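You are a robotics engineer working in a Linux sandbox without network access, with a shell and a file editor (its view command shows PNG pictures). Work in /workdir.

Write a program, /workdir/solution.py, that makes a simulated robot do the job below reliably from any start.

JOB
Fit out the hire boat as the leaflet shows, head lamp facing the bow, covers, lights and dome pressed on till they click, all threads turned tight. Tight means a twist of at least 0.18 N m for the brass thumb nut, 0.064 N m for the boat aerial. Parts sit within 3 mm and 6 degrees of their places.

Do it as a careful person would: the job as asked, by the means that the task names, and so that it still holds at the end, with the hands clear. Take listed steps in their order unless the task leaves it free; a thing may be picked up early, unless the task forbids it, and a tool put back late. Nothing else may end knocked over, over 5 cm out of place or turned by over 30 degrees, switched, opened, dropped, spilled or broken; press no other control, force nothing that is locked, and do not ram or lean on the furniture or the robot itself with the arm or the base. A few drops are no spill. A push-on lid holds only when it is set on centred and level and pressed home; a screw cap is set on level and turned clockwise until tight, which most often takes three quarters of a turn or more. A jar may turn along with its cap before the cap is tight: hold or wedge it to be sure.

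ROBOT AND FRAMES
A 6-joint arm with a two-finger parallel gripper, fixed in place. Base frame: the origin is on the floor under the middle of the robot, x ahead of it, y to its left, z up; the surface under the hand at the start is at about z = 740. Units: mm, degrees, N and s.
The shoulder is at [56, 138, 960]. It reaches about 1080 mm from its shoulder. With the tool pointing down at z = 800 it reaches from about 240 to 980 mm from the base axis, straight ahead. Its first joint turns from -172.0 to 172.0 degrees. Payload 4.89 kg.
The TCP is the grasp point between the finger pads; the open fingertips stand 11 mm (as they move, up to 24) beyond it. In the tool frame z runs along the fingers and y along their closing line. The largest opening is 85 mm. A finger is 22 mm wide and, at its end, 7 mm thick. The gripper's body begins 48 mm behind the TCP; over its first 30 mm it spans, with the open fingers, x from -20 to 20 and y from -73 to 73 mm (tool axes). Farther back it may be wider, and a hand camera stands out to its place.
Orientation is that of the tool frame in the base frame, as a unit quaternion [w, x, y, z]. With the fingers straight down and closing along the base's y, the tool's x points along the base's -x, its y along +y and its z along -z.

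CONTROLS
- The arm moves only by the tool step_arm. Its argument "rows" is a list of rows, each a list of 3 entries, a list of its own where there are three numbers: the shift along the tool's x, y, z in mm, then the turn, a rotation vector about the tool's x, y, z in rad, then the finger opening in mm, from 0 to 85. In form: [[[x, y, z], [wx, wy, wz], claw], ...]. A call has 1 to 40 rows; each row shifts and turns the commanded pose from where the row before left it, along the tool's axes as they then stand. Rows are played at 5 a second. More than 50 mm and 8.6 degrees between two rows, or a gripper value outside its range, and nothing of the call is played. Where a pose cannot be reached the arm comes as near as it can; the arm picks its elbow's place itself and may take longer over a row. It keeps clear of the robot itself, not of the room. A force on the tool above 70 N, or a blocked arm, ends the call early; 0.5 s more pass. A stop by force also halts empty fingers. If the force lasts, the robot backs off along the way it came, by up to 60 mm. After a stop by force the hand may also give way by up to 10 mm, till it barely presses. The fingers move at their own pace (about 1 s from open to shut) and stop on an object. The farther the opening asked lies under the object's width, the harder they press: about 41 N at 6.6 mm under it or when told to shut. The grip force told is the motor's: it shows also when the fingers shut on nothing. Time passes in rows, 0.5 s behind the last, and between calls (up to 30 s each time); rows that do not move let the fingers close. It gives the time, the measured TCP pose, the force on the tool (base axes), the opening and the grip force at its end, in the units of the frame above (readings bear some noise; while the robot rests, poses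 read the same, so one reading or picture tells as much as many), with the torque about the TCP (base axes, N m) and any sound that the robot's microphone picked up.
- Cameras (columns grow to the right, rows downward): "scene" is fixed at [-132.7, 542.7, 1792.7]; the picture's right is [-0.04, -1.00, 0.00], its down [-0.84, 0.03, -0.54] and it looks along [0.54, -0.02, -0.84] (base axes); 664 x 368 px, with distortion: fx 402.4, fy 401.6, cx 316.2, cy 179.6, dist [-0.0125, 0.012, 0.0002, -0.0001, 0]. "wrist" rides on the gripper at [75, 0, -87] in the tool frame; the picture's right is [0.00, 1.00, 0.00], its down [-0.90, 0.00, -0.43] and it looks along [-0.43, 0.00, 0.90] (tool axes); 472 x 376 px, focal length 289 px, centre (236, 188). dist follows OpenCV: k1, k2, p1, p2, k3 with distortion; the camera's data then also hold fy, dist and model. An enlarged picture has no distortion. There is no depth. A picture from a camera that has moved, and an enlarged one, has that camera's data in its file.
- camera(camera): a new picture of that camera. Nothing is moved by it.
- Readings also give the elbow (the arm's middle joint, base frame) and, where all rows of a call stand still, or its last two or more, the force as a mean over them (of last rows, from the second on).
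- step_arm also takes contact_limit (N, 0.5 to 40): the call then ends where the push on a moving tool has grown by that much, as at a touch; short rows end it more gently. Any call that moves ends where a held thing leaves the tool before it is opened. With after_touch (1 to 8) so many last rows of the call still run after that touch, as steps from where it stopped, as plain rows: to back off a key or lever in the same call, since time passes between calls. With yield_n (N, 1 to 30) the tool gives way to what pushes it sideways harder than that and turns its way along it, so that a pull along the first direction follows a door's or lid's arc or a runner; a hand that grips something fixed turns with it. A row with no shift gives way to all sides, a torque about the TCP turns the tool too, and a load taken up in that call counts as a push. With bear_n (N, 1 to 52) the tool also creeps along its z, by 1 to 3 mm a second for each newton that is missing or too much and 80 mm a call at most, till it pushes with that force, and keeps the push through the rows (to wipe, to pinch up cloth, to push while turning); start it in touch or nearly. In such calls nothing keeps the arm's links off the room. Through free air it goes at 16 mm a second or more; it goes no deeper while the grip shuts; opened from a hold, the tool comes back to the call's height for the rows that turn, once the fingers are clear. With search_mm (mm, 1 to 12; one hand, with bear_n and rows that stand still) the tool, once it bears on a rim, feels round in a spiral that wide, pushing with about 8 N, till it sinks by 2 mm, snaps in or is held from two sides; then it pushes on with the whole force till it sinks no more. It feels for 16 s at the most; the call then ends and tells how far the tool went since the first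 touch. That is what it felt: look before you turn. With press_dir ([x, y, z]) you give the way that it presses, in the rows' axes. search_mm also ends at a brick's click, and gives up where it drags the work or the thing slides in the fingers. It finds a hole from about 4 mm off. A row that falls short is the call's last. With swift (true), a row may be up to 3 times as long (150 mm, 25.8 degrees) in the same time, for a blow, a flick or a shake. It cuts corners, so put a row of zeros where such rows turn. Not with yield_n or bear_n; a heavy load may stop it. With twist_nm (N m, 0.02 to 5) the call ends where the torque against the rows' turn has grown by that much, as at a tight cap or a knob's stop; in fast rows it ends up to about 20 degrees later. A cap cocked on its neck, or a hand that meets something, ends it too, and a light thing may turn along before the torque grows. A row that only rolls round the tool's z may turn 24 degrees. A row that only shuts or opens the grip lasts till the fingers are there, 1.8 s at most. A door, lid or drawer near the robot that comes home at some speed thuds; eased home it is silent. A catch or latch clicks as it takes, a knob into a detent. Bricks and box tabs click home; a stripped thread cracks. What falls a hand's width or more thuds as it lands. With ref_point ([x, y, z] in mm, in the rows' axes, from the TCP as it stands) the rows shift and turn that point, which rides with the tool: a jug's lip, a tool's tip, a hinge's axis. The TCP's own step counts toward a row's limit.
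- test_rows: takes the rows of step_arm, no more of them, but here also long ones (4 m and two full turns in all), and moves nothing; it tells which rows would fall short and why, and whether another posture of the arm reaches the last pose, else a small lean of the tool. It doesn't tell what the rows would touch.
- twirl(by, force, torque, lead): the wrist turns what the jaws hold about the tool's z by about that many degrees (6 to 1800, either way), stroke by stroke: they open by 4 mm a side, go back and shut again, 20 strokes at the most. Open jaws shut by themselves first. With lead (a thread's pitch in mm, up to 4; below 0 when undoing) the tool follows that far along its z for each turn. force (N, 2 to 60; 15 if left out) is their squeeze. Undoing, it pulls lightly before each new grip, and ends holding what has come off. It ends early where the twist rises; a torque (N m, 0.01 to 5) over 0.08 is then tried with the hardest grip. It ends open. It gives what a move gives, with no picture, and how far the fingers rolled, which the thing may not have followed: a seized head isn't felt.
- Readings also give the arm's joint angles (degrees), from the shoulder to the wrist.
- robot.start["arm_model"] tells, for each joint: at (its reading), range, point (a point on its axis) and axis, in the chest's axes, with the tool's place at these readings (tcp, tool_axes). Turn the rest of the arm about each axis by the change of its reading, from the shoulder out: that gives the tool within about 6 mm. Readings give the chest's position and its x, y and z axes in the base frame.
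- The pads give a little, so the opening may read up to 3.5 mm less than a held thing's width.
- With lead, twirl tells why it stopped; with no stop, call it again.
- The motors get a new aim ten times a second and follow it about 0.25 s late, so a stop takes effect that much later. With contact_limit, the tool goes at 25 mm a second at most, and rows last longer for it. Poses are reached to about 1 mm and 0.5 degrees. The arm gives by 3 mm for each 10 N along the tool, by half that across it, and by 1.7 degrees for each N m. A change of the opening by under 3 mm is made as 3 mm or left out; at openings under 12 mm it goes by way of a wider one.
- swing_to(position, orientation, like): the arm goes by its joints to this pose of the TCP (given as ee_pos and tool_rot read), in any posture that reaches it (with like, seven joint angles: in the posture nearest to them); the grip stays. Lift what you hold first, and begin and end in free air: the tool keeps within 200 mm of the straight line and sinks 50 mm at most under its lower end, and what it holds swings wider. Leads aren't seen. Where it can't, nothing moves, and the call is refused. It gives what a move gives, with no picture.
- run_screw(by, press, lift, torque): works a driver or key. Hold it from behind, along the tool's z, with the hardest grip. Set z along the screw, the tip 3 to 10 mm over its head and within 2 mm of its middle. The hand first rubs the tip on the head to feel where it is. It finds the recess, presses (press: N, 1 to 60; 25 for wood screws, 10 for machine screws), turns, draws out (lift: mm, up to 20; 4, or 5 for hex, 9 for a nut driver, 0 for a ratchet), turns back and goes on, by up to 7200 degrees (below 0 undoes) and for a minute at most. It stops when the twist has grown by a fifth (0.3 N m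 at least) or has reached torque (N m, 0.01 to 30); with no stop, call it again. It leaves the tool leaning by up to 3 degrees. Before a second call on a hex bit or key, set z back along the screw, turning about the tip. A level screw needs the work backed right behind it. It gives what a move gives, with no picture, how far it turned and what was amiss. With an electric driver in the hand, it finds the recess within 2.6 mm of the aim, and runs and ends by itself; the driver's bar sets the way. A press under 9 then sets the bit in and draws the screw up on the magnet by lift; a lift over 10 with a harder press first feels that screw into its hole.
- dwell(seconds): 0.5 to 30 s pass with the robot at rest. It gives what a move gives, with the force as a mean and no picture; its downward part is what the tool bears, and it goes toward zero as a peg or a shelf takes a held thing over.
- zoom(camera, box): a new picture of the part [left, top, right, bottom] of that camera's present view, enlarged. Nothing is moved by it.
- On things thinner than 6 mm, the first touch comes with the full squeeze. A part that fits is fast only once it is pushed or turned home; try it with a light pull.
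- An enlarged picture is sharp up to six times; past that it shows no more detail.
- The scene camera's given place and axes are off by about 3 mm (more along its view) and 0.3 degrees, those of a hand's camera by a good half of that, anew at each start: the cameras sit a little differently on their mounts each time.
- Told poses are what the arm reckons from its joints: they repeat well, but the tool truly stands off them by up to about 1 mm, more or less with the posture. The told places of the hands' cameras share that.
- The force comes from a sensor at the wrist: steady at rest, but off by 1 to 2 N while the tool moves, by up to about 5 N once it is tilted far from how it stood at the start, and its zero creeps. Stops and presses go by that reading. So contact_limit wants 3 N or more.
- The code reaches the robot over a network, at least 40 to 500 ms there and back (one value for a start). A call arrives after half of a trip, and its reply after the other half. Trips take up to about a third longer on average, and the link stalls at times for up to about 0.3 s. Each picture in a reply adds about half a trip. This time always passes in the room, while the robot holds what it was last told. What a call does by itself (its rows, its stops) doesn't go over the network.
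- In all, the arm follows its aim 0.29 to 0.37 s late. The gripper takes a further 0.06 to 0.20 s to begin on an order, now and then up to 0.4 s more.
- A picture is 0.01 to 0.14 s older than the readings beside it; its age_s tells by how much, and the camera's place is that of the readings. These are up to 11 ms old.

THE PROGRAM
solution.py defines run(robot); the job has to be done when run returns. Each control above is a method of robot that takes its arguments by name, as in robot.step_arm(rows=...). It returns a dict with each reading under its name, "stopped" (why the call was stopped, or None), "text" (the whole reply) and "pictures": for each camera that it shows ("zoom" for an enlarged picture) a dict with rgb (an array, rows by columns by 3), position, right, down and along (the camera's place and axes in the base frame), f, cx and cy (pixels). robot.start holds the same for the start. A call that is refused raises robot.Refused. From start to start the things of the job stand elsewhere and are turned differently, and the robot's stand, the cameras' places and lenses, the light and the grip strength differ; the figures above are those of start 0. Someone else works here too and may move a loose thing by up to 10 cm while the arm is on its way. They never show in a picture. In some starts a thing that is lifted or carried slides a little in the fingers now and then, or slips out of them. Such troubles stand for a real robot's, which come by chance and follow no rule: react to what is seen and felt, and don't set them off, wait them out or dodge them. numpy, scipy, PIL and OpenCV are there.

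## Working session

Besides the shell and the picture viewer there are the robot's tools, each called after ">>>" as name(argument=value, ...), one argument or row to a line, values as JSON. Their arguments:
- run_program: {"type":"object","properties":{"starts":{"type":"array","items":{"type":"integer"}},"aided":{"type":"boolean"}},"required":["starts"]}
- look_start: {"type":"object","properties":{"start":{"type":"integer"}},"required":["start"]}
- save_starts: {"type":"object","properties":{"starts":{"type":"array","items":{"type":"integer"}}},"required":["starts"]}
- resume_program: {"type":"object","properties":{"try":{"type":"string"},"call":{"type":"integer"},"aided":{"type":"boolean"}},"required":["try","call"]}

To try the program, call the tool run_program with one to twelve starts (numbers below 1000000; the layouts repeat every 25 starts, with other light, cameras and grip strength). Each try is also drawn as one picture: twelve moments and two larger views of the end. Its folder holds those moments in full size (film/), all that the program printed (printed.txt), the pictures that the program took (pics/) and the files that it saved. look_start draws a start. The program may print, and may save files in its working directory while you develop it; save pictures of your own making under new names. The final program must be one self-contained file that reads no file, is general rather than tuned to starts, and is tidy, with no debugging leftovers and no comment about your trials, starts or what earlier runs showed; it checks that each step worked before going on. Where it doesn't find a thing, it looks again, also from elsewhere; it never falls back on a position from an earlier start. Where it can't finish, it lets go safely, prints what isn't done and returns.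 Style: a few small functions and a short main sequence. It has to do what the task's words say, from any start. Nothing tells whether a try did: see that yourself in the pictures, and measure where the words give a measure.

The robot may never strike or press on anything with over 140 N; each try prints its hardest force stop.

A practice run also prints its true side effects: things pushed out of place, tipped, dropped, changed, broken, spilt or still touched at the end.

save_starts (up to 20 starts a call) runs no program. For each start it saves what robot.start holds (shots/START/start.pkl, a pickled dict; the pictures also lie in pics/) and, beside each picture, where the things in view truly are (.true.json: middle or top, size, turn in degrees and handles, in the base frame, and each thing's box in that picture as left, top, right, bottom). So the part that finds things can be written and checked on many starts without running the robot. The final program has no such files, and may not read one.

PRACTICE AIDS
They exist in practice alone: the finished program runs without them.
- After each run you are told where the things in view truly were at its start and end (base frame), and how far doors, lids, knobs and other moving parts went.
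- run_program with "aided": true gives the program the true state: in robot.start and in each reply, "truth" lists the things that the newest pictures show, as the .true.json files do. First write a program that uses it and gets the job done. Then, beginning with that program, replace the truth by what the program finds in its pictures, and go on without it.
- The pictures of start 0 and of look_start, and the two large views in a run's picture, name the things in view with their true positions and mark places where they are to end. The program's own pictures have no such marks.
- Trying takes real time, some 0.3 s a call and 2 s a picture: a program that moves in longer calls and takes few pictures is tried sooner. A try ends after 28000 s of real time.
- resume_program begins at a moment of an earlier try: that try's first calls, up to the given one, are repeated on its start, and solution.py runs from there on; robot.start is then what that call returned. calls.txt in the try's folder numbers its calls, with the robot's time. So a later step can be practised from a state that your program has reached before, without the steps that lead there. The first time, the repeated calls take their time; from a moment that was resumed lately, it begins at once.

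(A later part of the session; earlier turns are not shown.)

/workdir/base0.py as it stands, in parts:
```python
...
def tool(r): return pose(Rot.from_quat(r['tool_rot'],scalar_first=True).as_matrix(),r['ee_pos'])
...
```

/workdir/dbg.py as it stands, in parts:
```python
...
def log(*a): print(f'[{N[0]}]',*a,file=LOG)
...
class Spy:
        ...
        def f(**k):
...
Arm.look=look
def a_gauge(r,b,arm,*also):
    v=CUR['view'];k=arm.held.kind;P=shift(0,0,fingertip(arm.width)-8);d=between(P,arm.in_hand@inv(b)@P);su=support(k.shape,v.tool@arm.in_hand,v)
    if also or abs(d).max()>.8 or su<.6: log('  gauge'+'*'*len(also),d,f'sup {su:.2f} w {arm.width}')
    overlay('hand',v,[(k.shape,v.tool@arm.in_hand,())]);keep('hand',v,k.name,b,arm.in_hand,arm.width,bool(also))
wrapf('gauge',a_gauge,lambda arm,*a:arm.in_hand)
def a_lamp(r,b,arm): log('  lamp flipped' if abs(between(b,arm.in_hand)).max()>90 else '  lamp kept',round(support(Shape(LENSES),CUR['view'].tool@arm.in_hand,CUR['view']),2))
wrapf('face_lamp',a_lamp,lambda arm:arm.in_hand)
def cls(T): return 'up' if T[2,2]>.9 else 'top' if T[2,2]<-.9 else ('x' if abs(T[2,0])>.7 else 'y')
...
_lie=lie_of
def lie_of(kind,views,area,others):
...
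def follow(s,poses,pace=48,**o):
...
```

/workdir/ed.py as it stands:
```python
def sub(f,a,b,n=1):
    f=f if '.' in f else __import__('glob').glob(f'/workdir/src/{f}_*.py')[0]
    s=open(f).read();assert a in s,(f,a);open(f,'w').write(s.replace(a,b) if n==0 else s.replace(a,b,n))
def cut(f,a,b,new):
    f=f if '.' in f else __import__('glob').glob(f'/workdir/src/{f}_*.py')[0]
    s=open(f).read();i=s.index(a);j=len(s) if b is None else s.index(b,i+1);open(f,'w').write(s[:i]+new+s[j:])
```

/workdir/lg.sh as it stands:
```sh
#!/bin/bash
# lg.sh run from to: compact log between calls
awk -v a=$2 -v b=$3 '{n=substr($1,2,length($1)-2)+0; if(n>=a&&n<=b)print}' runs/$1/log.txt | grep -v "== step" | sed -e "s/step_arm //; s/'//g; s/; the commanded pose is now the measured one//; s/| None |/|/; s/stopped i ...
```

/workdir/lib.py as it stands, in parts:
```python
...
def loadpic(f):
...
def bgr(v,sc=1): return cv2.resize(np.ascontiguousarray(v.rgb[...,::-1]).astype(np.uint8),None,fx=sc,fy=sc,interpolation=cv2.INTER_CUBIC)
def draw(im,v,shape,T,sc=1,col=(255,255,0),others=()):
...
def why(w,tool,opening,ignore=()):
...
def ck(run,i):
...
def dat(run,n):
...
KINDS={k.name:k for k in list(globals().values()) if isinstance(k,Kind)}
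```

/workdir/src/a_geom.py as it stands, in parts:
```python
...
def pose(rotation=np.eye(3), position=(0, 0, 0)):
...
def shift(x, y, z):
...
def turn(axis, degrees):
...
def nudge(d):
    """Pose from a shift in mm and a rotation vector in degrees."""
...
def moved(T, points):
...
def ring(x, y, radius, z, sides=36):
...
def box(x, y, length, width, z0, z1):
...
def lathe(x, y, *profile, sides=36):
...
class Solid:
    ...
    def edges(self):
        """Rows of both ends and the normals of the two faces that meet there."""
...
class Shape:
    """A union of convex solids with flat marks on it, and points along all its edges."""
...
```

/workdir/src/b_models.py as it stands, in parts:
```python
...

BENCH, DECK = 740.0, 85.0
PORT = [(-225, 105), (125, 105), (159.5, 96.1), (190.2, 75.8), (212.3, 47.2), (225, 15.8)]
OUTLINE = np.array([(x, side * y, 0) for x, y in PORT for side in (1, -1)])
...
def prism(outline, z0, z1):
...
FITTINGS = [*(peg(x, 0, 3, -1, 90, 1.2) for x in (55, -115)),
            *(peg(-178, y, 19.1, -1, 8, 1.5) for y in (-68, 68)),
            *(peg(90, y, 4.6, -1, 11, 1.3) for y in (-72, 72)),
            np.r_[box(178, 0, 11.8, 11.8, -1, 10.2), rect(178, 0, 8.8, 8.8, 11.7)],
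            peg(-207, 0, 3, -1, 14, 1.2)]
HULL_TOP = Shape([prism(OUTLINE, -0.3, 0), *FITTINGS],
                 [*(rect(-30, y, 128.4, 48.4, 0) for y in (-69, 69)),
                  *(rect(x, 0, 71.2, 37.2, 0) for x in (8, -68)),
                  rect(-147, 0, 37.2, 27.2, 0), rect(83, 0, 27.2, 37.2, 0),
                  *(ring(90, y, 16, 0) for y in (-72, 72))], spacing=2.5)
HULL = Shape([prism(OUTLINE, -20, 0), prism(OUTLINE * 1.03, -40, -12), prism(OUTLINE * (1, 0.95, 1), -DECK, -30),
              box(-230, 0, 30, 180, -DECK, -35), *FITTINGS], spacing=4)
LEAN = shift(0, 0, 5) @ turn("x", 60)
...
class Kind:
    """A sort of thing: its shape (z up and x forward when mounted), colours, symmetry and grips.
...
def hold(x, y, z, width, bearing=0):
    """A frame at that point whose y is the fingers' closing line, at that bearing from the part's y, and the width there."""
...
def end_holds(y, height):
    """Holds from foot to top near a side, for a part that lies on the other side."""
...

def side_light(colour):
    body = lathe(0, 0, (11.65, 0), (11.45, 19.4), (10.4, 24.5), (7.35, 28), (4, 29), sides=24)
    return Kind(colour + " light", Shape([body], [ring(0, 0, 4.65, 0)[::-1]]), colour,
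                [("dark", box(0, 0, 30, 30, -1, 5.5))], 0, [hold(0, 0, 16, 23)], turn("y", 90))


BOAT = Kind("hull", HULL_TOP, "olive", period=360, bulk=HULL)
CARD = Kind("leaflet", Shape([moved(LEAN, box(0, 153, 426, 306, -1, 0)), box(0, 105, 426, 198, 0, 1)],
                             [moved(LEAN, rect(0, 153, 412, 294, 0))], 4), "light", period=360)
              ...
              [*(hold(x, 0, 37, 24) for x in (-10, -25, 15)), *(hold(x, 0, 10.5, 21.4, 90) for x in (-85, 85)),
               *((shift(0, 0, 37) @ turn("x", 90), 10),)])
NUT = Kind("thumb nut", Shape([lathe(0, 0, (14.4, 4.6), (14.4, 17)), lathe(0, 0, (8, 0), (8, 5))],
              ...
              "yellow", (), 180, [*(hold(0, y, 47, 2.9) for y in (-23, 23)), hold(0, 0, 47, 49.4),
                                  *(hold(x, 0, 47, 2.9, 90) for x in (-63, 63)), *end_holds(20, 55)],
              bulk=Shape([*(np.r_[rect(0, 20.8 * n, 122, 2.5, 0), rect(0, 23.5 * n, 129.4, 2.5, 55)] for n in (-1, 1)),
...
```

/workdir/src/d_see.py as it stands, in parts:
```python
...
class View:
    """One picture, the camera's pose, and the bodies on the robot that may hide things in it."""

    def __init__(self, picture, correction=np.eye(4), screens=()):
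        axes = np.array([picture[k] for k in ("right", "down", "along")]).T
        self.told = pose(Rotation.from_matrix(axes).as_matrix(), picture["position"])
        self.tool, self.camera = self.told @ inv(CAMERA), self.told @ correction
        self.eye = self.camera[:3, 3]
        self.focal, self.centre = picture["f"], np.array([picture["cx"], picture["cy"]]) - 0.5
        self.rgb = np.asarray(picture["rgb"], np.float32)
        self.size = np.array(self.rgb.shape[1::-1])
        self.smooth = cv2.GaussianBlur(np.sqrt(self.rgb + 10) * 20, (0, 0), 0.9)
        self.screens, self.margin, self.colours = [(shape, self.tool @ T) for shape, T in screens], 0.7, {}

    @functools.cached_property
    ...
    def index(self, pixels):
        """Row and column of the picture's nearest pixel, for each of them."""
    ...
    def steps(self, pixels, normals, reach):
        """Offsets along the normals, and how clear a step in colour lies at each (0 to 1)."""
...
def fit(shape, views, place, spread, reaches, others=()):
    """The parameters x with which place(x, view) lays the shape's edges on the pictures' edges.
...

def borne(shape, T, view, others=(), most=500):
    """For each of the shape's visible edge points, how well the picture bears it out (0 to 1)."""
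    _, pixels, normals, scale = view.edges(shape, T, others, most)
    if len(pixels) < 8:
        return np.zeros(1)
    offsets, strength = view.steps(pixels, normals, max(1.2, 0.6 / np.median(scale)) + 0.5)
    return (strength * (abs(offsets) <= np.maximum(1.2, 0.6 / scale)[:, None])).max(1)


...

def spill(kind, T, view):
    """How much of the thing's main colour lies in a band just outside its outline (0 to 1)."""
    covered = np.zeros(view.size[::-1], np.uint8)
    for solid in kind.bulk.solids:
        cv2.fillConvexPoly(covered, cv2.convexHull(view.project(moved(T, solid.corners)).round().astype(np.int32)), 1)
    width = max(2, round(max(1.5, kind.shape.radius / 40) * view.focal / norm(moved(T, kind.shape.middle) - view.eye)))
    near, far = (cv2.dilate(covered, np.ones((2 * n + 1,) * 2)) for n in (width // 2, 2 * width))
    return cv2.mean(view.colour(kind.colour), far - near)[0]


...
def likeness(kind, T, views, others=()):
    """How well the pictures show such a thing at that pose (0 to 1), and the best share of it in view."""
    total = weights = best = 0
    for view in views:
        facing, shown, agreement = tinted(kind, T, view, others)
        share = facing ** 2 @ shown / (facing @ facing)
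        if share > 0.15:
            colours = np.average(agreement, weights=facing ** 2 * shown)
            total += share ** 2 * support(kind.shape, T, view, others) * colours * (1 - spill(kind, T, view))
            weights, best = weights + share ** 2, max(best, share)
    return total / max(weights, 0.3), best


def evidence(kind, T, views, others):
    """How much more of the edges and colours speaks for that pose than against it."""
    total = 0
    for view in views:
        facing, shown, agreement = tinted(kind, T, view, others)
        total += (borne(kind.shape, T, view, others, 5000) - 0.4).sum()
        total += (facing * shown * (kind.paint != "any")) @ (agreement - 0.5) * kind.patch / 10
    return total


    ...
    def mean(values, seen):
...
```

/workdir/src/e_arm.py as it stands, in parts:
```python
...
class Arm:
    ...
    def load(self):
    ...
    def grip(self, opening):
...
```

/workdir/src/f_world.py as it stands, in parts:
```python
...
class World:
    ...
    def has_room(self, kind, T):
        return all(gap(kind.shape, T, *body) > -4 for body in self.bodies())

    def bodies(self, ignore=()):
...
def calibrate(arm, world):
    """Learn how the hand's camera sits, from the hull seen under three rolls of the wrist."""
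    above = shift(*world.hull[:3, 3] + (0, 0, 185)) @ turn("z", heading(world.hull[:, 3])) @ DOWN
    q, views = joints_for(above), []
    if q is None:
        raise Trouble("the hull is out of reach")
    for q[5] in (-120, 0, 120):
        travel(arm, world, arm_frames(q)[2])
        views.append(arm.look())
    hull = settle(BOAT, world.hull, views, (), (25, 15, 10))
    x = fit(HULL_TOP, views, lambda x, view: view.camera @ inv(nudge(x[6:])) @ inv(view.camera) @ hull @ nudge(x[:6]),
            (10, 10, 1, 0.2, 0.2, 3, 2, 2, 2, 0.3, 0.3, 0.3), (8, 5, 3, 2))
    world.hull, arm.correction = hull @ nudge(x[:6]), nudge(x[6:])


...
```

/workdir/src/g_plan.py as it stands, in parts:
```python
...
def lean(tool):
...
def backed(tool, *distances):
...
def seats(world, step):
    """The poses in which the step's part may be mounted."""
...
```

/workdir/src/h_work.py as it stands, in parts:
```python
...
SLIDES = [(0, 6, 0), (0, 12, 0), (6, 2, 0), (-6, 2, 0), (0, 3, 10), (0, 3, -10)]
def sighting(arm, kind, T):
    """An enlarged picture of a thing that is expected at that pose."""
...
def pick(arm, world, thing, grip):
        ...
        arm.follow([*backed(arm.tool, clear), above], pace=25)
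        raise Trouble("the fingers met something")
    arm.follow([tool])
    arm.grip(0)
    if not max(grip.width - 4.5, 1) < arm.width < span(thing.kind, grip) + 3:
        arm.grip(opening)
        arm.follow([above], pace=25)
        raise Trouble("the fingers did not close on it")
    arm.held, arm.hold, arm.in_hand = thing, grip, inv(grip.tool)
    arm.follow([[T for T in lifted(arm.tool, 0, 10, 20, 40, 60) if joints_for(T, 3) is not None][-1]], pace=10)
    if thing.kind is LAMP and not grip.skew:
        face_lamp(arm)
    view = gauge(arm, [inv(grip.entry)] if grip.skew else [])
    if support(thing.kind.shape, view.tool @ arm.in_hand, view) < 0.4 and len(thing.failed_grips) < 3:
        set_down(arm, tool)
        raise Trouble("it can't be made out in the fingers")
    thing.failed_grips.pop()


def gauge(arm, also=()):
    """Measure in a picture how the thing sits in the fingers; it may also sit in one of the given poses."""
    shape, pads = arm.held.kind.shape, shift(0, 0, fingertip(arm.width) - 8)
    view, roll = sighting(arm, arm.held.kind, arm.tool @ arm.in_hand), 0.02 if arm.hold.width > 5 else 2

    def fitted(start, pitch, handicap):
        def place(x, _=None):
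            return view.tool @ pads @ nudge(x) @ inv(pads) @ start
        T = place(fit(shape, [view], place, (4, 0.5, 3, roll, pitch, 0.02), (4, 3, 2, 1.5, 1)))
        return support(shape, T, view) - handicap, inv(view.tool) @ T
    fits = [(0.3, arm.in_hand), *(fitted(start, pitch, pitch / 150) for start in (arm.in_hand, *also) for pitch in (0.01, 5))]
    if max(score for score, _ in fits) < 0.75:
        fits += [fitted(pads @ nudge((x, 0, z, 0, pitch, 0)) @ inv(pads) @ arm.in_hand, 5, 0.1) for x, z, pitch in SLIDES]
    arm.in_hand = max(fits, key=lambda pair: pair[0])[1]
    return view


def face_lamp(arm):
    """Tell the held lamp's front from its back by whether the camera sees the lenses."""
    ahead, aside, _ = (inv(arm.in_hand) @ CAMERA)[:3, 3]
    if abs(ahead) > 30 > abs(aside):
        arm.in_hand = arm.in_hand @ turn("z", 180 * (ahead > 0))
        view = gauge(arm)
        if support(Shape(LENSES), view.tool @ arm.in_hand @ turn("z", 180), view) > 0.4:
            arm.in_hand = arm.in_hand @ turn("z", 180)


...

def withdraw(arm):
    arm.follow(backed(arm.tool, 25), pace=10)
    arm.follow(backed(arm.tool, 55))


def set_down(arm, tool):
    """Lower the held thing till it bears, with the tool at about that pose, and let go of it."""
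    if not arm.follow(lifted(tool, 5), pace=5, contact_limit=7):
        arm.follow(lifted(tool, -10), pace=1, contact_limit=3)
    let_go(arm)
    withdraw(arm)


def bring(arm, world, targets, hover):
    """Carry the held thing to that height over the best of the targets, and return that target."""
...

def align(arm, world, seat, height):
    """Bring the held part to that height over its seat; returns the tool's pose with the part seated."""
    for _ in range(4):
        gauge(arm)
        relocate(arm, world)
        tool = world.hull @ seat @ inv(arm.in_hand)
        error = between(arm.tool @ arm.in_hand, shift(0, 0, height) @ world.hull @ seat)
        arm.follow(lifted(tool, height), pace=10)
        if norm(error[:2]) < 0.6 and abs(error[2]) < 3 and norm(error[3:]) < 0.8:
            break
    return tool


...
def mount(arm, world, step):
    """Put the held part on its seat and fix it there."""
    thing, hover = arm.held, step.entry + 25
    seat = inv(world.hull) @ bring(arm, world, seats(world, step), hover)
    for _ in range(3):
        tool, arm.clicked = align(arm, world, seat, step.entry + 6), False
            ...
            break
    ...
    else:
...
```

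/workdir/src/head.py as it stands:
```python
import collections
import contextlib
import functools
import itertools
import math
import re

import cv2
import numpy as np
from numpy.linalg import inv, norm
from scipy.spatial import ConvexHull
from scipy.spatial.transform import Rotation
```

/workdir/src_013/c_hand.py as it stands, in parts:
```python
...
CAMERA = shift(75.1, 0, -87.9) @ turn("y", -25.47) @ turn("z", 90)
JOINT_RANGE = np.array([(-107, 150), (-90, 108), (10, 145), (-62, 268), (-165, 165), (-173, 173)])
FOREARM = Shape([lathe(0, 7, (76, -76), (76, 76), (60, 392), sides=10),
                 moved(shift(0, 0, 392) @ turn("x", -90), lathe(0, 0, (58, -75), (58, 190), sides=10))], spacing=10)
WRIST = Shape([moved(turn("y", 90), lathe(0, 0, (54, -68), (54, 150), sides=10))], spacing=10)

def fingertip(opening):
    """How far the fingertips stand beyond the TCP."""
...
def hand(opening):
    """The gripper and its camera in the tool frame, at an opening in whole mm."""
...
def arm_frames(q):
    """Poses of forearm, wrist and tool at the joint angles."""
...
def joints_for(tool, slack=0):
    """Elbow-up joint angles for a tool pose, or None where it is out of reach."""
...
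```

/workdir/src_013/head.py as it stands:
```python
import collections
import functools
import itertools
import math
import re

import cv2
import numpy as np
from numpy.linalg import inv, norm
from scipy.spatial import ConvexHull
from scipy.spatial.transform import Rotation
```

View /workdir/tmp/a.png

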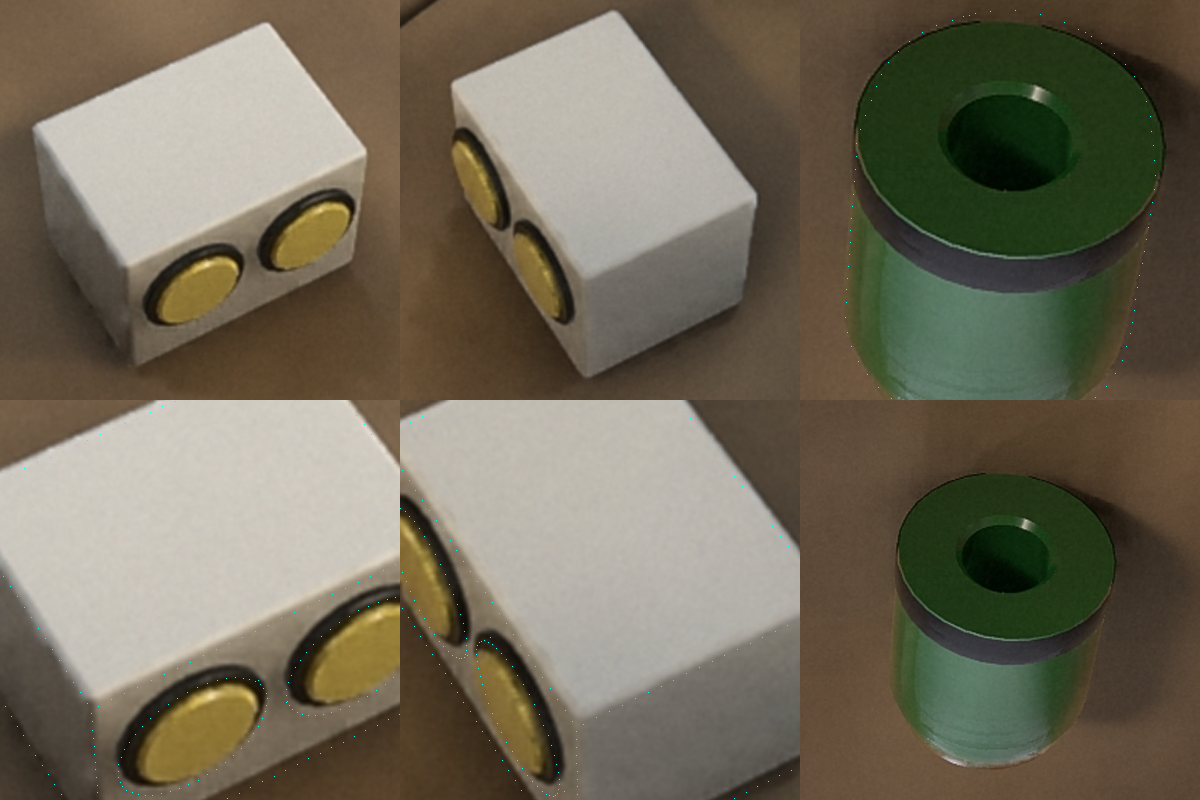

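```bash
cd /workdir; ./lg.sh 016_start30 335 346;  ./lg.sh 016_start30 527 530; ./lg.sh 016_start30 636 700 | cut -c1-150; grep -n "press of base" runs/016_start30/log.txt | head -3 | cut -c1-300; python3 v1.py 30:399 31:908 31:939 31:957
```

```text
[335] examine motor cover top off 0 n4 like 0.54 true d0 tilt180 
[335] searched 15 calls; missing []
[335] motor cover up at [420. 493. 740.] mount tilt 0 w 46 cost 0 skew 0 clock 622.7 real 879
[345] !! pick the fingers did not close on it w [0.0, 66.0, 66.0]
[527] searched 94 calls; missing [motor cover]
[527] motor cover x at [387. 616. 763.] right tilt 60 w 46 cost 0.0 skew 0 clock 1159.7 real 1513
[528] !! pick stopped on the way w [54.7, 54.7, 66.7]
[636] searched 108 calls; missing [motor cover]
[636] motor cover x at [387. 616. 763.] right tilt 60 w 46 cost 0.0 skew 0 clock 1472.2 real 1860
[642] {cl: 5} F [2.6, 0.4, 0.9] w 66.7 | the forearm leant on something, up to 13 N
[643] {} F [2.7, 0.8, 0.9] w 66.7 | the forearm leant on something, up to 19 N
[644] {} F [3.1, 1.7, 4.1] w 45.6 | the forearm leant on something, up to 24 N
[645] {} F [2.8, 0.4, 0.7] w 45.6 | the forearm leant on something, up to 10 N
[647] gauge* [ 1.7 -0.5 0.4 0. 0. 0. ] sup 0.91 w 45.6
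[652] {cl: 3} F [-1.8, -3.8, -3.1] w 45.6 | row 9: CONTACT | 
[668] examine motor cover up off 2 n4 like 0.43 true d1 tilt0 vouched
[683] examine motor cover NOT THERE [ 18.7 685.5 762.8] n4 like 0.01 true d357 tilt0
30:399 motor cover [0. 0. 1.] [489.47 511.7  740.  ]
31:908 handle [0.   1.   0.04] [ 153.51 -659.92  750.6 ]
31:939 handle [ 0.  0. -1.] [ 157.61 -562.88  782.  ]
31:957 handle [ 0.  0. -1.] [ 157.94 -562.87  782.  ]
```

View /workdir/tmp/a.png

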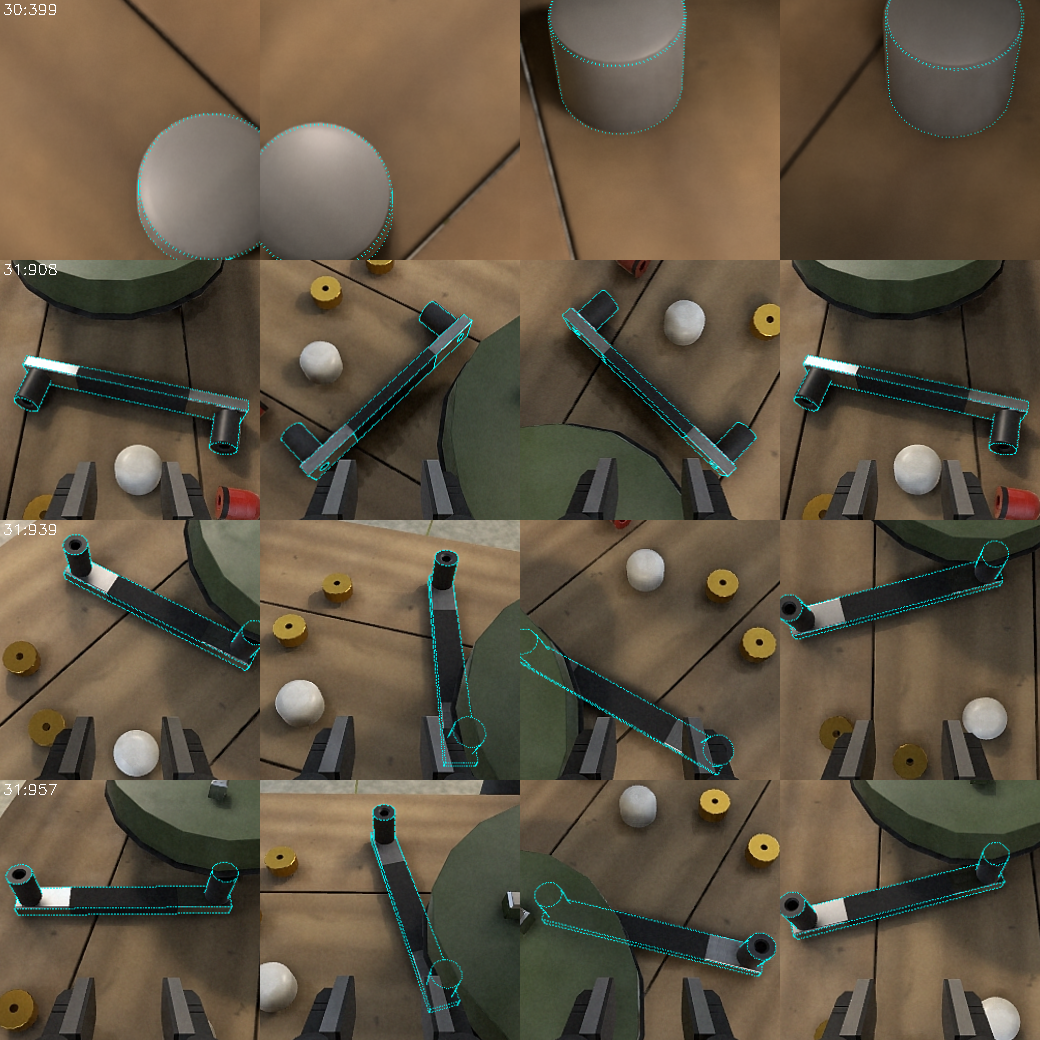

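```bash
cd /workdir; ls runs/016_start30/dat | awk -F_ '$1>630&&$1<660' | tr '\n' ' '; python3 - <<'E'
from lib import *
r='016_start30'
w,c=ck(r,'p636')
v,nm,T=dat(r,640)
for d in (0,50,80,100):
    t=v.tool@shift(0,0,d);q=joints_for(t);f,wr,_=arm_frames(q);print(d,q,why(w,t,66),'elbow',f[:3,3],'wrist',wr[:3,3])
print(w.hull[:3,3],w.card[:3,3])
E
./lg.sh 016_start30 528 528; grep -n "hull \[" runs/016_start30/log.txt | awk -F'[][]' '{split($4,a," "); if (a[1]^2+a[2]^2>9) print}'; ls runs/016_start30/film; grep -n "^528\|^642" runs/016_start30/calls.txt
```

```text
0640_see.pkl 0647_hand.pkl 0650_hand.pkl 0 [ 66.27  33.41 100.   145.96 117.37  63.6 ] fore-aerial:25.0 fore-cowl:25.0 fore-dome:25.0 elbow [ 154.17  214.24 1314.76] wrist [ 146.1   528.87 1045.39]
50 [ 64.16  38.38  99.97 151.96 116.89  61.29] hand0-motor cover:13.1 hand1-motor cover:13.5 fore-aerial:25.0 elbow [ 175.    237.47 1293.18] wrist [ 167.95  530.34 1000.26]
80 [ 62.92  41.53  99.53 155.28 116.59  59.94] hand0-motor cover:3.1 hand1-motor cover:3.1 hand3-hopper:16.1 elbow [ 188.29  250.91 1278.14] wrist [181.13 531.25 973.22]
100 [ 62.1   43.7   99.06 157.36 116.39  59.06] hand0-motor cover:2.4 hand1-motor cover:2.8 fore-aerial:3.4 elbow [ 197.38  259.5  1267.27] wrist [189.96 531.87 955.22]
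[669.74 323.94 824.81] [984.17 357.25 740.  ]
[528] !! pick stopped on the way w [54.7, 54.7, 66.7]
00_0s.png
01_106s.png
02_236s.png
03_450s.png
04_866s.png
05_1193s.png
06_1858s.png
07_2549s.png
08_3305s.png
09_3866s.png
10_4512s.png
11_5211s.png
528:528 1169.0 s step_arm
642:642 1489.4 s step_arm
```

```bash
cd /workdir; ./lg.sh 016_start30 2160 2256 | cut -c1-140; python3 - <<'E'
from lib import *
d='runs/016_start30/ov/'
fs=sorted(os.listdir(d));sel=[f for f in fs if int(f[:4]) in (2177,2219,2222,2230,2247,2250)];print(sel)
ims=[cv2.imread(d+f) for f in sel];ims+=[ims[0]*0]*(6-len(ims))
cv2.imwrite('tmp/a.png',np.vstack([np.hstack([cv2.resize(i,(472,376)) for i in ims[k:k+3]]) for k in (0,3)]))
E
```

```text
[2162] examine red light up off 1 n4 like 0.55 true d1 tilt0 vouched
[2162] red light up at [765. -65. 740.] mount tilt 0 w 23 cost 3 skew 0 clock 5014.0 real 6099
[2173] gauge* [ 0.6 -0.4 -1.5 -0. 0. -0. ] sup 0.97 w 22.3
[2176] gauge [-0.5 0. 1.1 -0. 0. 0. ] sup 0.96 w 22.3
[2177] hull [-0.4 -2.3 0.2 0. -0. 0.2] sup 0.51
[2181] hull [ 0.4 -2. -0.2 -0. 0. 0.8] sup 0.79
[2187] {cl: 5} dz=9.6 F [1.8, -2.1, 1.7] w 22.3 | row 5: CONTACT | 
[2188] {bear_n: 10, search_mm: 3.5} dz=5.5 F [-6.1, -4.3, 9.5] w 22.3 | went: [-0.9, 3.8, -2.4]
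[2189] {bear_n: 1} dz=5.5 F [-4.0, -3.6, 0.3] w 22.3 | 
[2190] {cl: 5} dz=5.6 F [-1.5, -1.9, 1.9] w 22.3 | row 4: CONTACT | 
[2191] {bear_n: 16} dz=5.2 F [-4.9, -2.5, 15.2] w 22.3 | 
[2192] {bear_n: 24} dz=3.6 F [-6.9, -2.5, 23.8] w 22.3 | 
[2193] {bear_n: 32} dz=0.5 F [-5.9, -3.1, 27.9] w 22.3 | 
[2194] {bear_n: 1} dz=0.5 F [1.1, -1.1, 0.9] w 22.3 | 
[2200] {cl: 5} dz=25.6 F [2.1, -1.0, 1.7] w 0.0 | row 9: CONTACT | 
[2201] {bear_n: 30} dz=23.4 F [-9.6, -5.3, 28.7] w 0.0 | heard: snap
[2202] {bear_n: 1} dz=23.9 F [1.7, -1.2, 1.4] w 0.0 | 
[2206] hull [-2. 0.8 -0.1 0. 0. 0.8] sup 0.74
[2207] dome up at [969. 76. 740.] mount tilt 15 w 36 cost 6 skew 0 clock 5100.8 real 6370
[2218] gauge* [ 1.3 -0.5 -1.5 0. -0. -0. ] sup 0.94 w 35.3
[2222] gauge [-1.3 -0. 1.2 -0. -0. 0. ] sup 0.66 w 35.3
[2223] hull [-1.6 1.6 -0.2 0. -0.1 -0.2] sup 0.85
[2226] gauge [-3.9 -0.5 -1.9 0. 6.6 -0. ] sup 0.71 w 35.3
[2230] gauge [-5.3 -0. -2.2 -0. 11.4 0. ] sup 0.47 w 35.3
[2231] hull [-0.8 1.1 0. 0. 0. 0.3] sup 0.84
[2234] gauge [ 7.4 0.1 -0.8 0. 1.8 -0. ] sup 0.53 w 35.3
[2237] {cl: 5} dz=15.7 F [0.9, -5.1, -0.5] w 35.3 | row 3: CONTACT | 
[2238] {bear_n: 10, search_mm: 3.5} dz=12.0 F [4.1, -4.4, -0.4] w 35.3 | row 5: SANK | went: [-2.5, -2.3, -3.9]
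[2239] {bear_n: 1} dz=11.9 F [0.8, -2.0, 2.1] w 35.3 | 
[2240] {cl: 5} dz=11.9 F [1.1, -1.7, -0.2] w 35.3 | row 3: CONTACT | 
[2241] {bear_n: 10, search_mm: 3.5} dz=10.8 F [5.3, -0.1, 5.0] w 35.3 | went: [-0.8, 1.9, -0.8]
[2242] {bear_n: 1} dz=10.8 F [5.3, 0.7, 0.7] w 35.3 | 
[2243] {cl: 5} dz=10.8 F [3.8, -1.0, -0.2] w 35.3 | row 3: CONTACT | 
[2246] gauge [-1.7 -1.3 -4.8 0. 7.3 -0. ] sup 0.79 w 35.3
[2247] hull [-1.1 -1.3 -0. -0. 0. 0.7] sup 0.46
[2250] gauge [ 2.1 -0.1 -2.8 0. 0. -0. ] sup 0.44 w 35.3
[2251] !! relocate the hull isnt where it was seen w [35.3, 35.3, 35.3]
[2251] !! park it cant be set down as it is held w [35.3, 35.3, 35.3]
[2251] !! park it cant be set down as it is held w [35.3, 35.3, 35.3]
[2251] !! park it cant be set down as it is held w [35.3, 35.3, 35.3]
[2251] !! park it cant be set down as it is held w [35.3, 35.3, 35.3]
[2251] !! park it cant be set down as it is held w [35.3, 35.3, 35.3]
[2251] !! park it cant be set down as it is held w [35.3, 35.3, 35.3]
[2251] !! park it cant be set down as it is held w [35.3, 35.3, 35.3]
[2252] {cl: 7} dz=11.1 F [0.9, -1.3, 0.3] w 35.3 | row 3: CONTACT | 
[2256] end clock 5211.4 real 6719.568378448486
['2177_hull.png', '2222_hand.png', '2230_hand.png', '2247_hull.png', '2250_hand.png']
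```

View /workdir/tmp/a.png

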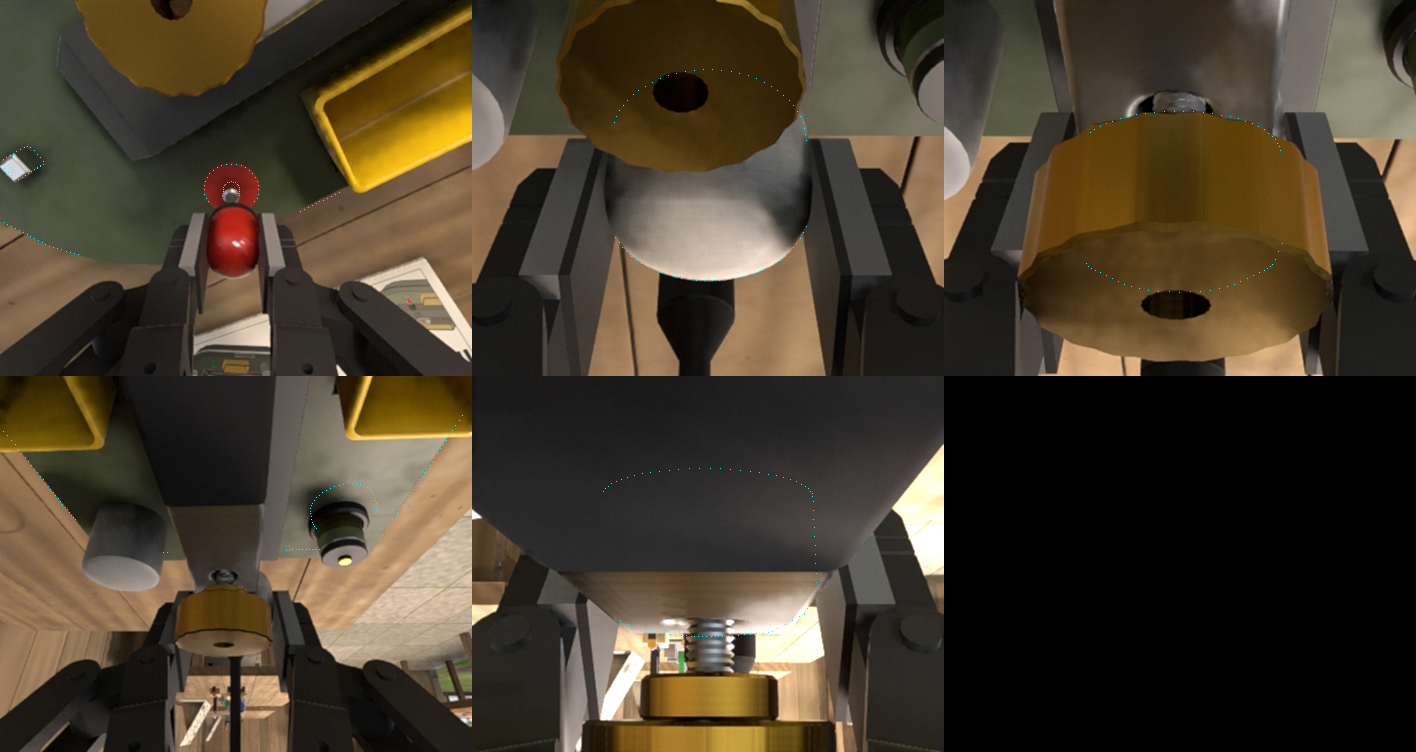

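```bash
cd /workdir; cat > u5.py <<'E'
from lib import *
# find pictures that see the hull's stern / bow / side from low down
C=[]
for s in (25,27,28,29,31):
    r=f'016_start{s}';w,c=ck(r,0)
    for f in glob.glob(f'runs/{r}/pics/*.json'):
        if 'scene' in f or 'true' in f: continue
        d=json.load(open(f))
        if 'position' not in d: continue
        e=moved(inv(w.hull),d['position']);R=np.array([d['right'],d['down'],d['along']])
        for nm,p,n in (('stern',(-228,0,-55),(-1,0,0)),('bow',(215,0,-60),(1,0,0)),('side',(0,100,-60),(0,1,0)),('side',(0,-100,-60),(0,-1,0)),('quarter',(-220,100,-60),(-.7,.7,0)),('quarter',(-220,-100,-60),(-.7,-.7,0))):
            l=R@(moved(w.hull,p)-d['position']);u=l[:2]/l[2]*d['f']
            if l[2]>0 and abs(u[0])<170 and abs(u[1])<110: ray=e-p;C.append((nm,ray@n/norm(ray)+min(d['f']/l[2],1.5)*.1,f,s))
ims=[]
for nm,cnt in (('stern',2),('quarter',1),('bow',2),('side',1)):
    for _,sc,f,s in sorted([c for c in C if c[0]==nm],key=lambda c:-c[1])[:cnt*3:3]:
        w,c=ck(f'016_start{s}',0);v=View(loadpic(f[:-5]+'.png'),c);print(nm,sc,f)
        im=(255*(bgr(v,1.3)/255.)**.6).astype(np.uint8);ims.append(draw(im,v,HULL,w.hull,1.3))
cv2.imwrite('tmp/a.png',np.vstack([np.hstack([cv2.resize(i,(614,489)) for i in ims[k:k+3]]) for k in (0,3)]))
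E
python3 u5.py
```

```text
stern 0.9239248025161685 runs/016_start31/pics/538_wrist.json
stern 0.7770190013962869 runs/016_start25/pics/625_zoom.json
quarter 1.1199752234078737 runs/016_start25/pics/625_zoom.json
bow 0.9909609920008146 runs/016_start31/pics/2101_zoom.json
bow 0.9402325082207326 runs/016_start31/pics/2093_wrist.json
side 0.8243594128020103 runs/016_start31/pics/917_wrist.json
```

View /workdir/tmp/a.png

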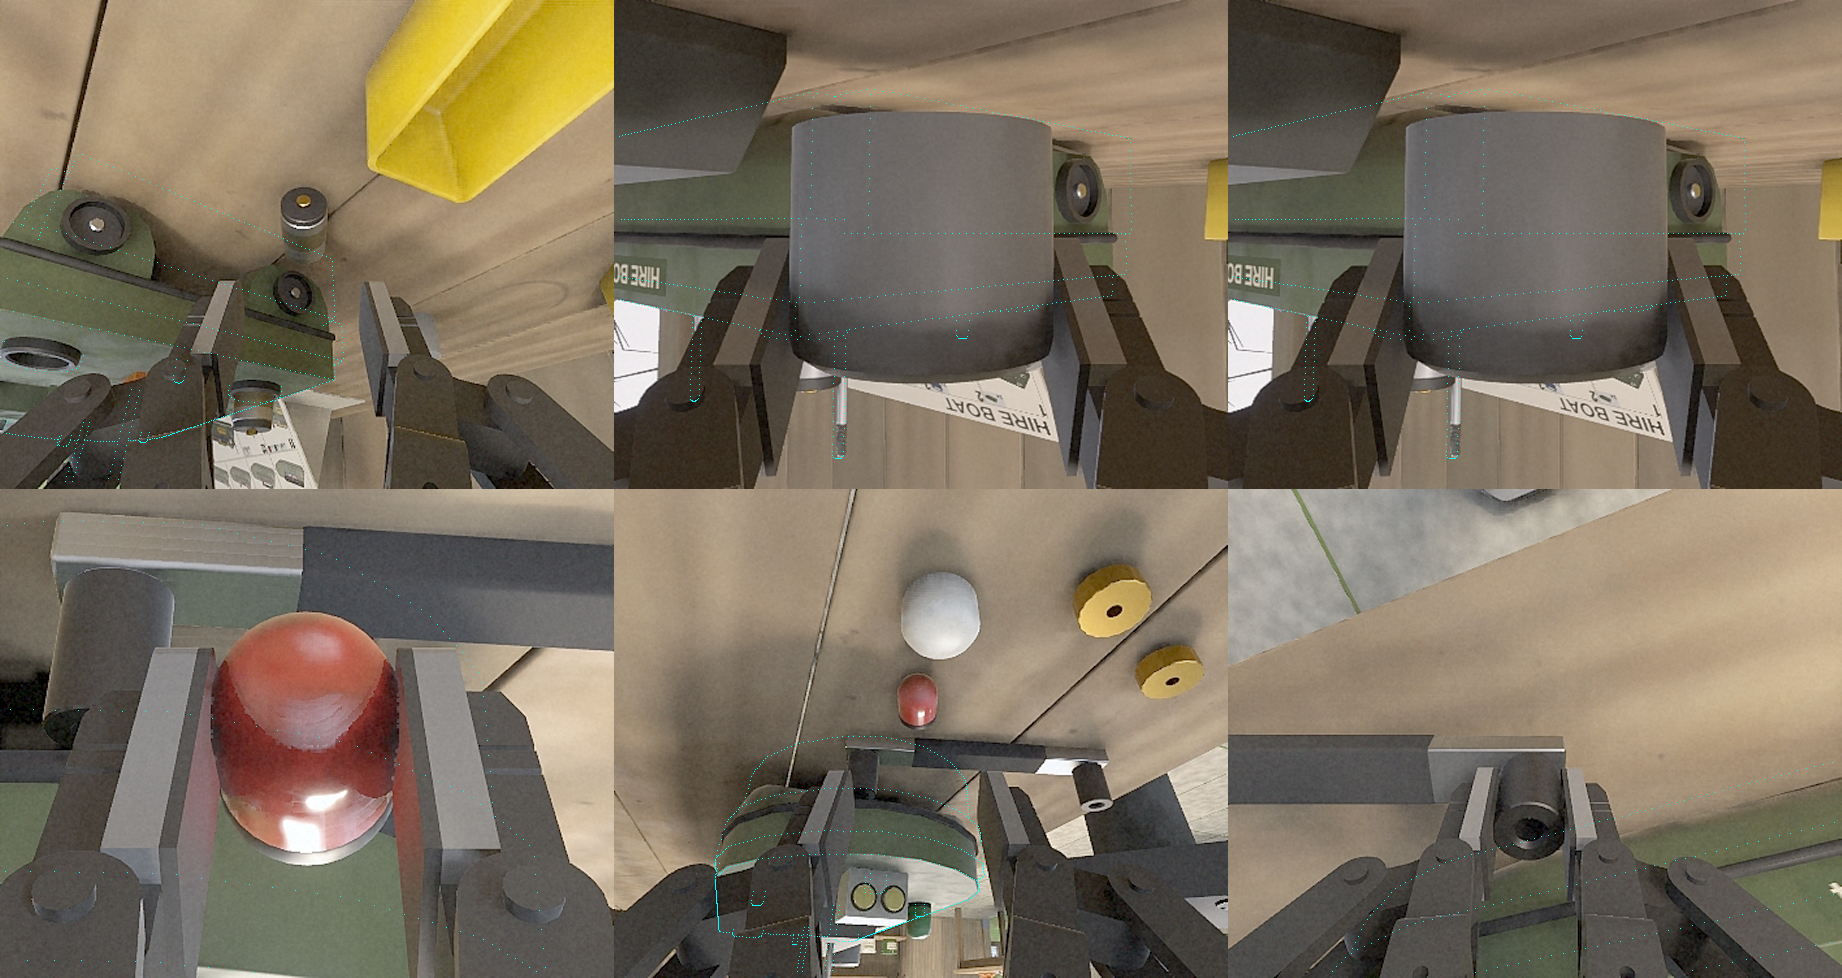

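```bash
cd /workdir; cp -r src src_016; grep -n "def relocate" -A14 src_013/h_work.py; python3 - <<'E'
from ed import *
sub('b','BENCH, DECK = 740.0, 85.0','BENCH, DECK = 740.6, 85.0')
sub('b','''prism(OUTLINE * 1.03, -40, -12), prism(OUTLINE * (1, 0.95, 1), -DECK, -30),
              box(-230, 0, 30, 180, -DECK, -35), *FITTINGS], spacing=4)''','''prism(OUTLINE * (1.018, 1.03, 1), -42, -12), prism(OUTLINE * (1, 0.95, 1), -DECK, -30),
              *(box(-228, y, 18, 40, -DECK, -40) for y in (-68, 68)), *FITTINGS], spacing=4)''')
cut('b','def side_light','BOAT = ','''def side_light(colour):
    band = lathe(0, 0, (11.65, 0), (11.65, 4.2), sides=24)
    body = lathe(0, 0, (11.5, 4.2), (11.45, 19.4), (10.4, 24.5), (7.35, 28), (4, 29), sides=24)
    return Kind(colour + " light", Shape([band, body], [ring(0, 0, 4.65, 0)[::-1]]), colour,
                [("dark", box(0, 0, 30, 30, 0.1, 4.3))], 0, [hold(0, 0, 16, 23)], turn("y", 90))


''')
sub('b','*(hold(x, 0, 47, 2.9, 90) for x in (-63, 63)), *end_holds(20, 55)],','''*(hold(x, 0, 47, 2.9, 90) for x in (-63, 63)), *end_holds(20, 55),
                                  *(hold(x, 0, z, 44 + z / 10) for x in (-52, 52) for z in (45, 10))],''')
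sub('b',"*((shift(0, 0, 37) @ turn(\"x\", 90), 10),)])","(shift(0, 0, 37) @ turn(\"x\", 90), 10)])")
sub('c','(76, -76), (76, 76), (60, 392)','(84, -76), (84, 76), (68, 392)')
sub('c','(58, -75), (58, 190)','(68, -80), (68, 195)')
sub('c','(54, -68), (54, 150)','(60, -72), (60, 150)')
cut('d','def borne','def spill','''def borne(shape, T, view, others=(), most=500, play=0):
    """For each of the shape's visible edge points, how well the picture bears it out (0 to 1).

    The picture may be shifted by up to play mm for it, since the arm's own errors differ from view to view.
    """
    _, pixels, normals, scale = view.edges(shape, T, others, most)
    if len(pixels) < 8:
        return np.zeros(1)
    width, play = max(1.2, 0.6 / np.median(scale)), play / np.median(scale)
    offsets, strength = view.steps(pixels, normals, width + play + 0.5)
    strength = cv2.dilate(strength, np.ones((1, 2 * int(2 * width) + 1)))
    shifts = np.vstack([(0, 0), *(ring(0, 0, play * k / 3, 0, 6 * k)[:, :2] for k in (1, 2, 3))])
    scores = strength[np.arange(len(pixels)), np.round(2 * (shifts @ normals.T - offsets[0])).astype(int)]
    return scores[scores.sum(1).argmax()]


def support(shape, T, view, others=(), play=0):
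    return borne(shape, T, view, others, 500, play).mean()


''')
sub('d','support(kind.shape, T, view, others) * colours','support(kind.shape, T, view, others, PLAY) * colours')
sub('d','borne(kind.shape, T, view, others, 5000)','borne(kind.shape, T, view, others, 5000, PLAY)')
sub('d','HALO = ','PLAY = 2.0\nHALO = ')
sub('f','(10, 10, 1, 0.2, 0.2, 3, 2, 2, 2, 0.3, 0.3, 0.3)','(10, 10, 0.7, 0.2, 0.2, 3, 2, 2, 3, 0.3, 0.3, 0.3)')
sub('f','for body in self.bodies())','for body in self.bodies([BOAT, CARD]))')
E
cat > u6.py <<'E'
from lib import *
# all examine sets again with the present code
import multiprocessing as mp
def cls(T): return 'none' if T is None else 'up' if T[2,2]>.9 else 'top' if T[2,2]<-.9 else ('x' if abs(T[2,0])>.7 else 'y')
def job(a):
    r,n,line=a
    name,vs,area,T=pickle.load(open(f'runs/{r}/dat/{n:04d}_lie.pkl','rb'));k=KINDS[name]
    p=max([int(f[1:-4]) for f in os.listdir(f'runs/{r}/ck') if f[0]=='p' and int(f[1:-4])<n] or [0])
    w,c=ck(r,f'p{p}' if p else 0)
    m=area[:3,3];o=[(s,B) for s,B in w.bodies() if s is not k.bulk and norm((moved(B,s.middle)-m)[:2])>25 or s is HULL]
    views=[View(p,cc,[(hand(50),np.eye(4))]) for p,cc in vs]
    if abs(area[2,3]-740)<.1: area=shift(0,0,.6)@area
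    P=lie_of(k,views,area,o);l=-1 if P is None else likeness(k,P,views,o)[0]
    same=P is not None and T is not None and cls(P)==cls(T) and norm(P[:3,2]-T[:3,2])<.3
    return r,n,name,cls(T),cls(P),same,l,line
jobs=[]
for r in sorted(glob.glob('runs/'+sys.argv[1])):
    seen=collections.Counter()
    for l in open(r+'/log.txt'):
        if 'examine' in l:
            key=re.sub(r'[-\d.]+','',l).replace(' ','');seen[key]+=1
            if seen[key]<=2: jobs.append((r[5:],int(l[1:l.index(']')]),l.strip()))
R=mp.Pool(2).map(job,jobs);pickle.dump(R,open('tmp/u6.pkl','wb'))
for r,n,name,a,b,same,l,line in R:
    if (l>.15 if 'NOT' in line else not same or l<.45): print(r[-2:],n,name,a,'->',b,'%.2f'%l,'|',re.sub(r'.*like','',line),'NOT'*('NOT' in line))
print(len(R),np.percentile([x[6] for x in R if 'NOT' not in x[7]],[0,5,25,50]))
E
time python3 u6.py '016_*'
```

```text
76:def relocate(arm, world):
77-    """Fit the hull anew to a picture from here, which takes out the arm's own errors."""
78-    view, hull = arm.look(), level(world.hull, BENCH + DECK)
79-    view.margin, others = 2.5, world.bodies([BOAT]) + [(shape, view.tool @ T) for shape, T in arm.load()]
80-    x = fit(HULL_TOP, [view], lambda x, _: hull @ nudge(x), (1, 1, 0.3, 0.05, 0.05, 0.4), (4, 3, 2, 1.5), others)
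81-    world.hull = hull @ nudge(x)
82-    if support(HULL_TOP, world.hull, view, others) < 0.4:
83-        raise Trouble("the hull isn't where it was seen")
84-
85-
86-def let_go(arm):
87-    arm.held = None
88-    arm.grip(released(arm.hold.width))
89-
90-
Still running in the background as job /tmp/bash_jobs.1000/66edeaefa5b3 (pid 6620).
```

```bash
cd /workdir; python3 - <<'E'
from ed import *
sub('d','''    """One picture, the camera's pose, and the bodies on the robot that may hide things in it."""

    def __init__(self, picture, correction=np.eye(4), screens=()):''','''    """One picture, the camera's pose, and the bodies on the robot that may hide things in it.

    Given a pose of the tool, it stands for a picture that is yet to be taken from there.
    """

    def __init__(self, picture, correction=np.eye(4), screens=(), tool=None):''')
sub('d','''self.told = pose(Rotation.from_matrix(axes).as_matrix(), picture["position"])''','''self.told = pose(Rotation.from_matrix(axes).as_matrix(), picture["position"]) if tool is None else tool @ CAMERA''')
# gauge knows what hides the part
cut('h','def gauge','def face_lamp','''def gauge(arm, world, also=()):
    """Measure in a picture how the thing sits in the fingers; it may also sit in one of the given poses."""
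    shape, pads, others = arm.held.kind.shape, shift(0, 0, fingertip(arm.width) - 8), world.bodies()
    view, roll = sighting(arm, arm.held.kind, arm.tool @ arm.in_hand), 0.02 if arm.hold.width > 5 else 2

    def fitted(start, pitch, handicap):
        def place(x, _=None):
            return view.tool @ pads @ nudge(x) @ inv(pads) @ start
        T = place(fit(shape, [view], place, (4, 0.5, 3, roll, pitch, 0.02), (4, 3, 2, 1.5, 1), others))
        return support(shape, T, view, others) - handicap, inv(view.tool) @ T
    fits = [(0.3, arm.in_hand), *(fitted(start, pitch, pitch / 150) for start in (arm.in_hand, *also) for pitch in (0.01, 5))]
    if max(score for score, _ in fits) < 0.75:
        fits += [fitted(pads @ nudge((x, 0, z, 0, pitch, 0)) @ inv(pads) @ arm.in_hand, 5, 0.1) for x, z, pitch in SLIDES]
    arm.in_hand = max(fits, key=lambda pair: pair[0])[1]
    return view


''')
sub('h','def face_lamp(arm):','def face_lamp(arm, world):')
sub('h','        face_lamp(arm)','        face_lamp(arm, world)')
sub('h','gauge(arm)','gauge(arm, world)',0)
sub('h','gauge(arm, [inv','gauge(arm, world, [inv')
sub('h','arm.held, arm.hold, arm.in_hand = thing, grip, inv(grip.tool)','arm.held, arm.hold, arm.in_hand = thing, grip._replace(width=max(grip.width, arm.width)), inv(grip.tool)')
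cut('h','def withdraw','def set_down','''def withdraw(arm):
    """Draw the fingers back; a hand that leans far goes out nearly level, from under what juts out."""
    way = -arm.tool[:3, 2] * (1, 1, 0.3 if lean(arm.tool) > 50 else 1)
    arm.follow([shift(*25 * way) @ arm.tool], pace=10)
    arm.follow(backed(arm.tool, 55))


''')
sub('h','''def align(arm''','''def blindness(arm, world, T):
    """The cost of what the camera would miss of the held part and of the deck, with the part at that pose."""
    view = View(arm.lens, arm.correction, [(hand(round(arm.width)), np.eye(4))], T @ inv(arm.in_hand))
    others, shape = world.bodies([BOAT]), arm.held.kind.shape
    shown, whole = (len(view.edges(shape, T, bodies, 5000)[0]) for bodies in (others, ()))
    normals = view.edges(HULL_TOP, world.hull, [*others, (shape, T)], 5000)[2]
    return 40 * (1 - shown / max(whole, 1)) + 400 / (np.linalg.eigvalsh(normals.T @ normals)[0] + 10)


def align(arm''')
sub('h','''    seat = inv(world.hull) @ bring(arm, world, seats(world, step), hover)
''','''    targets = [(blindness(arm, world, shift(0, 0, step.entry + 6) @ T), T) for _, T in seats(world, step)]
    seat = inv(world.hull) @ bring(arm, world, targets, hover)
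''')
sub('dbg.py','def a_gauge(r,b,arm,*also):','def a_gauge(r,b,arm,world,*also):')
sub('dbg.py','def a_lamp(r,b,arm):','def a_lamp(r,b,arm,world):')
sub('dbg.py','a_lamp,lambda arm:arm.in_hand','a_lamp,lambda arm,w:arm.in_hand')
E
```

```text
(no output)
```

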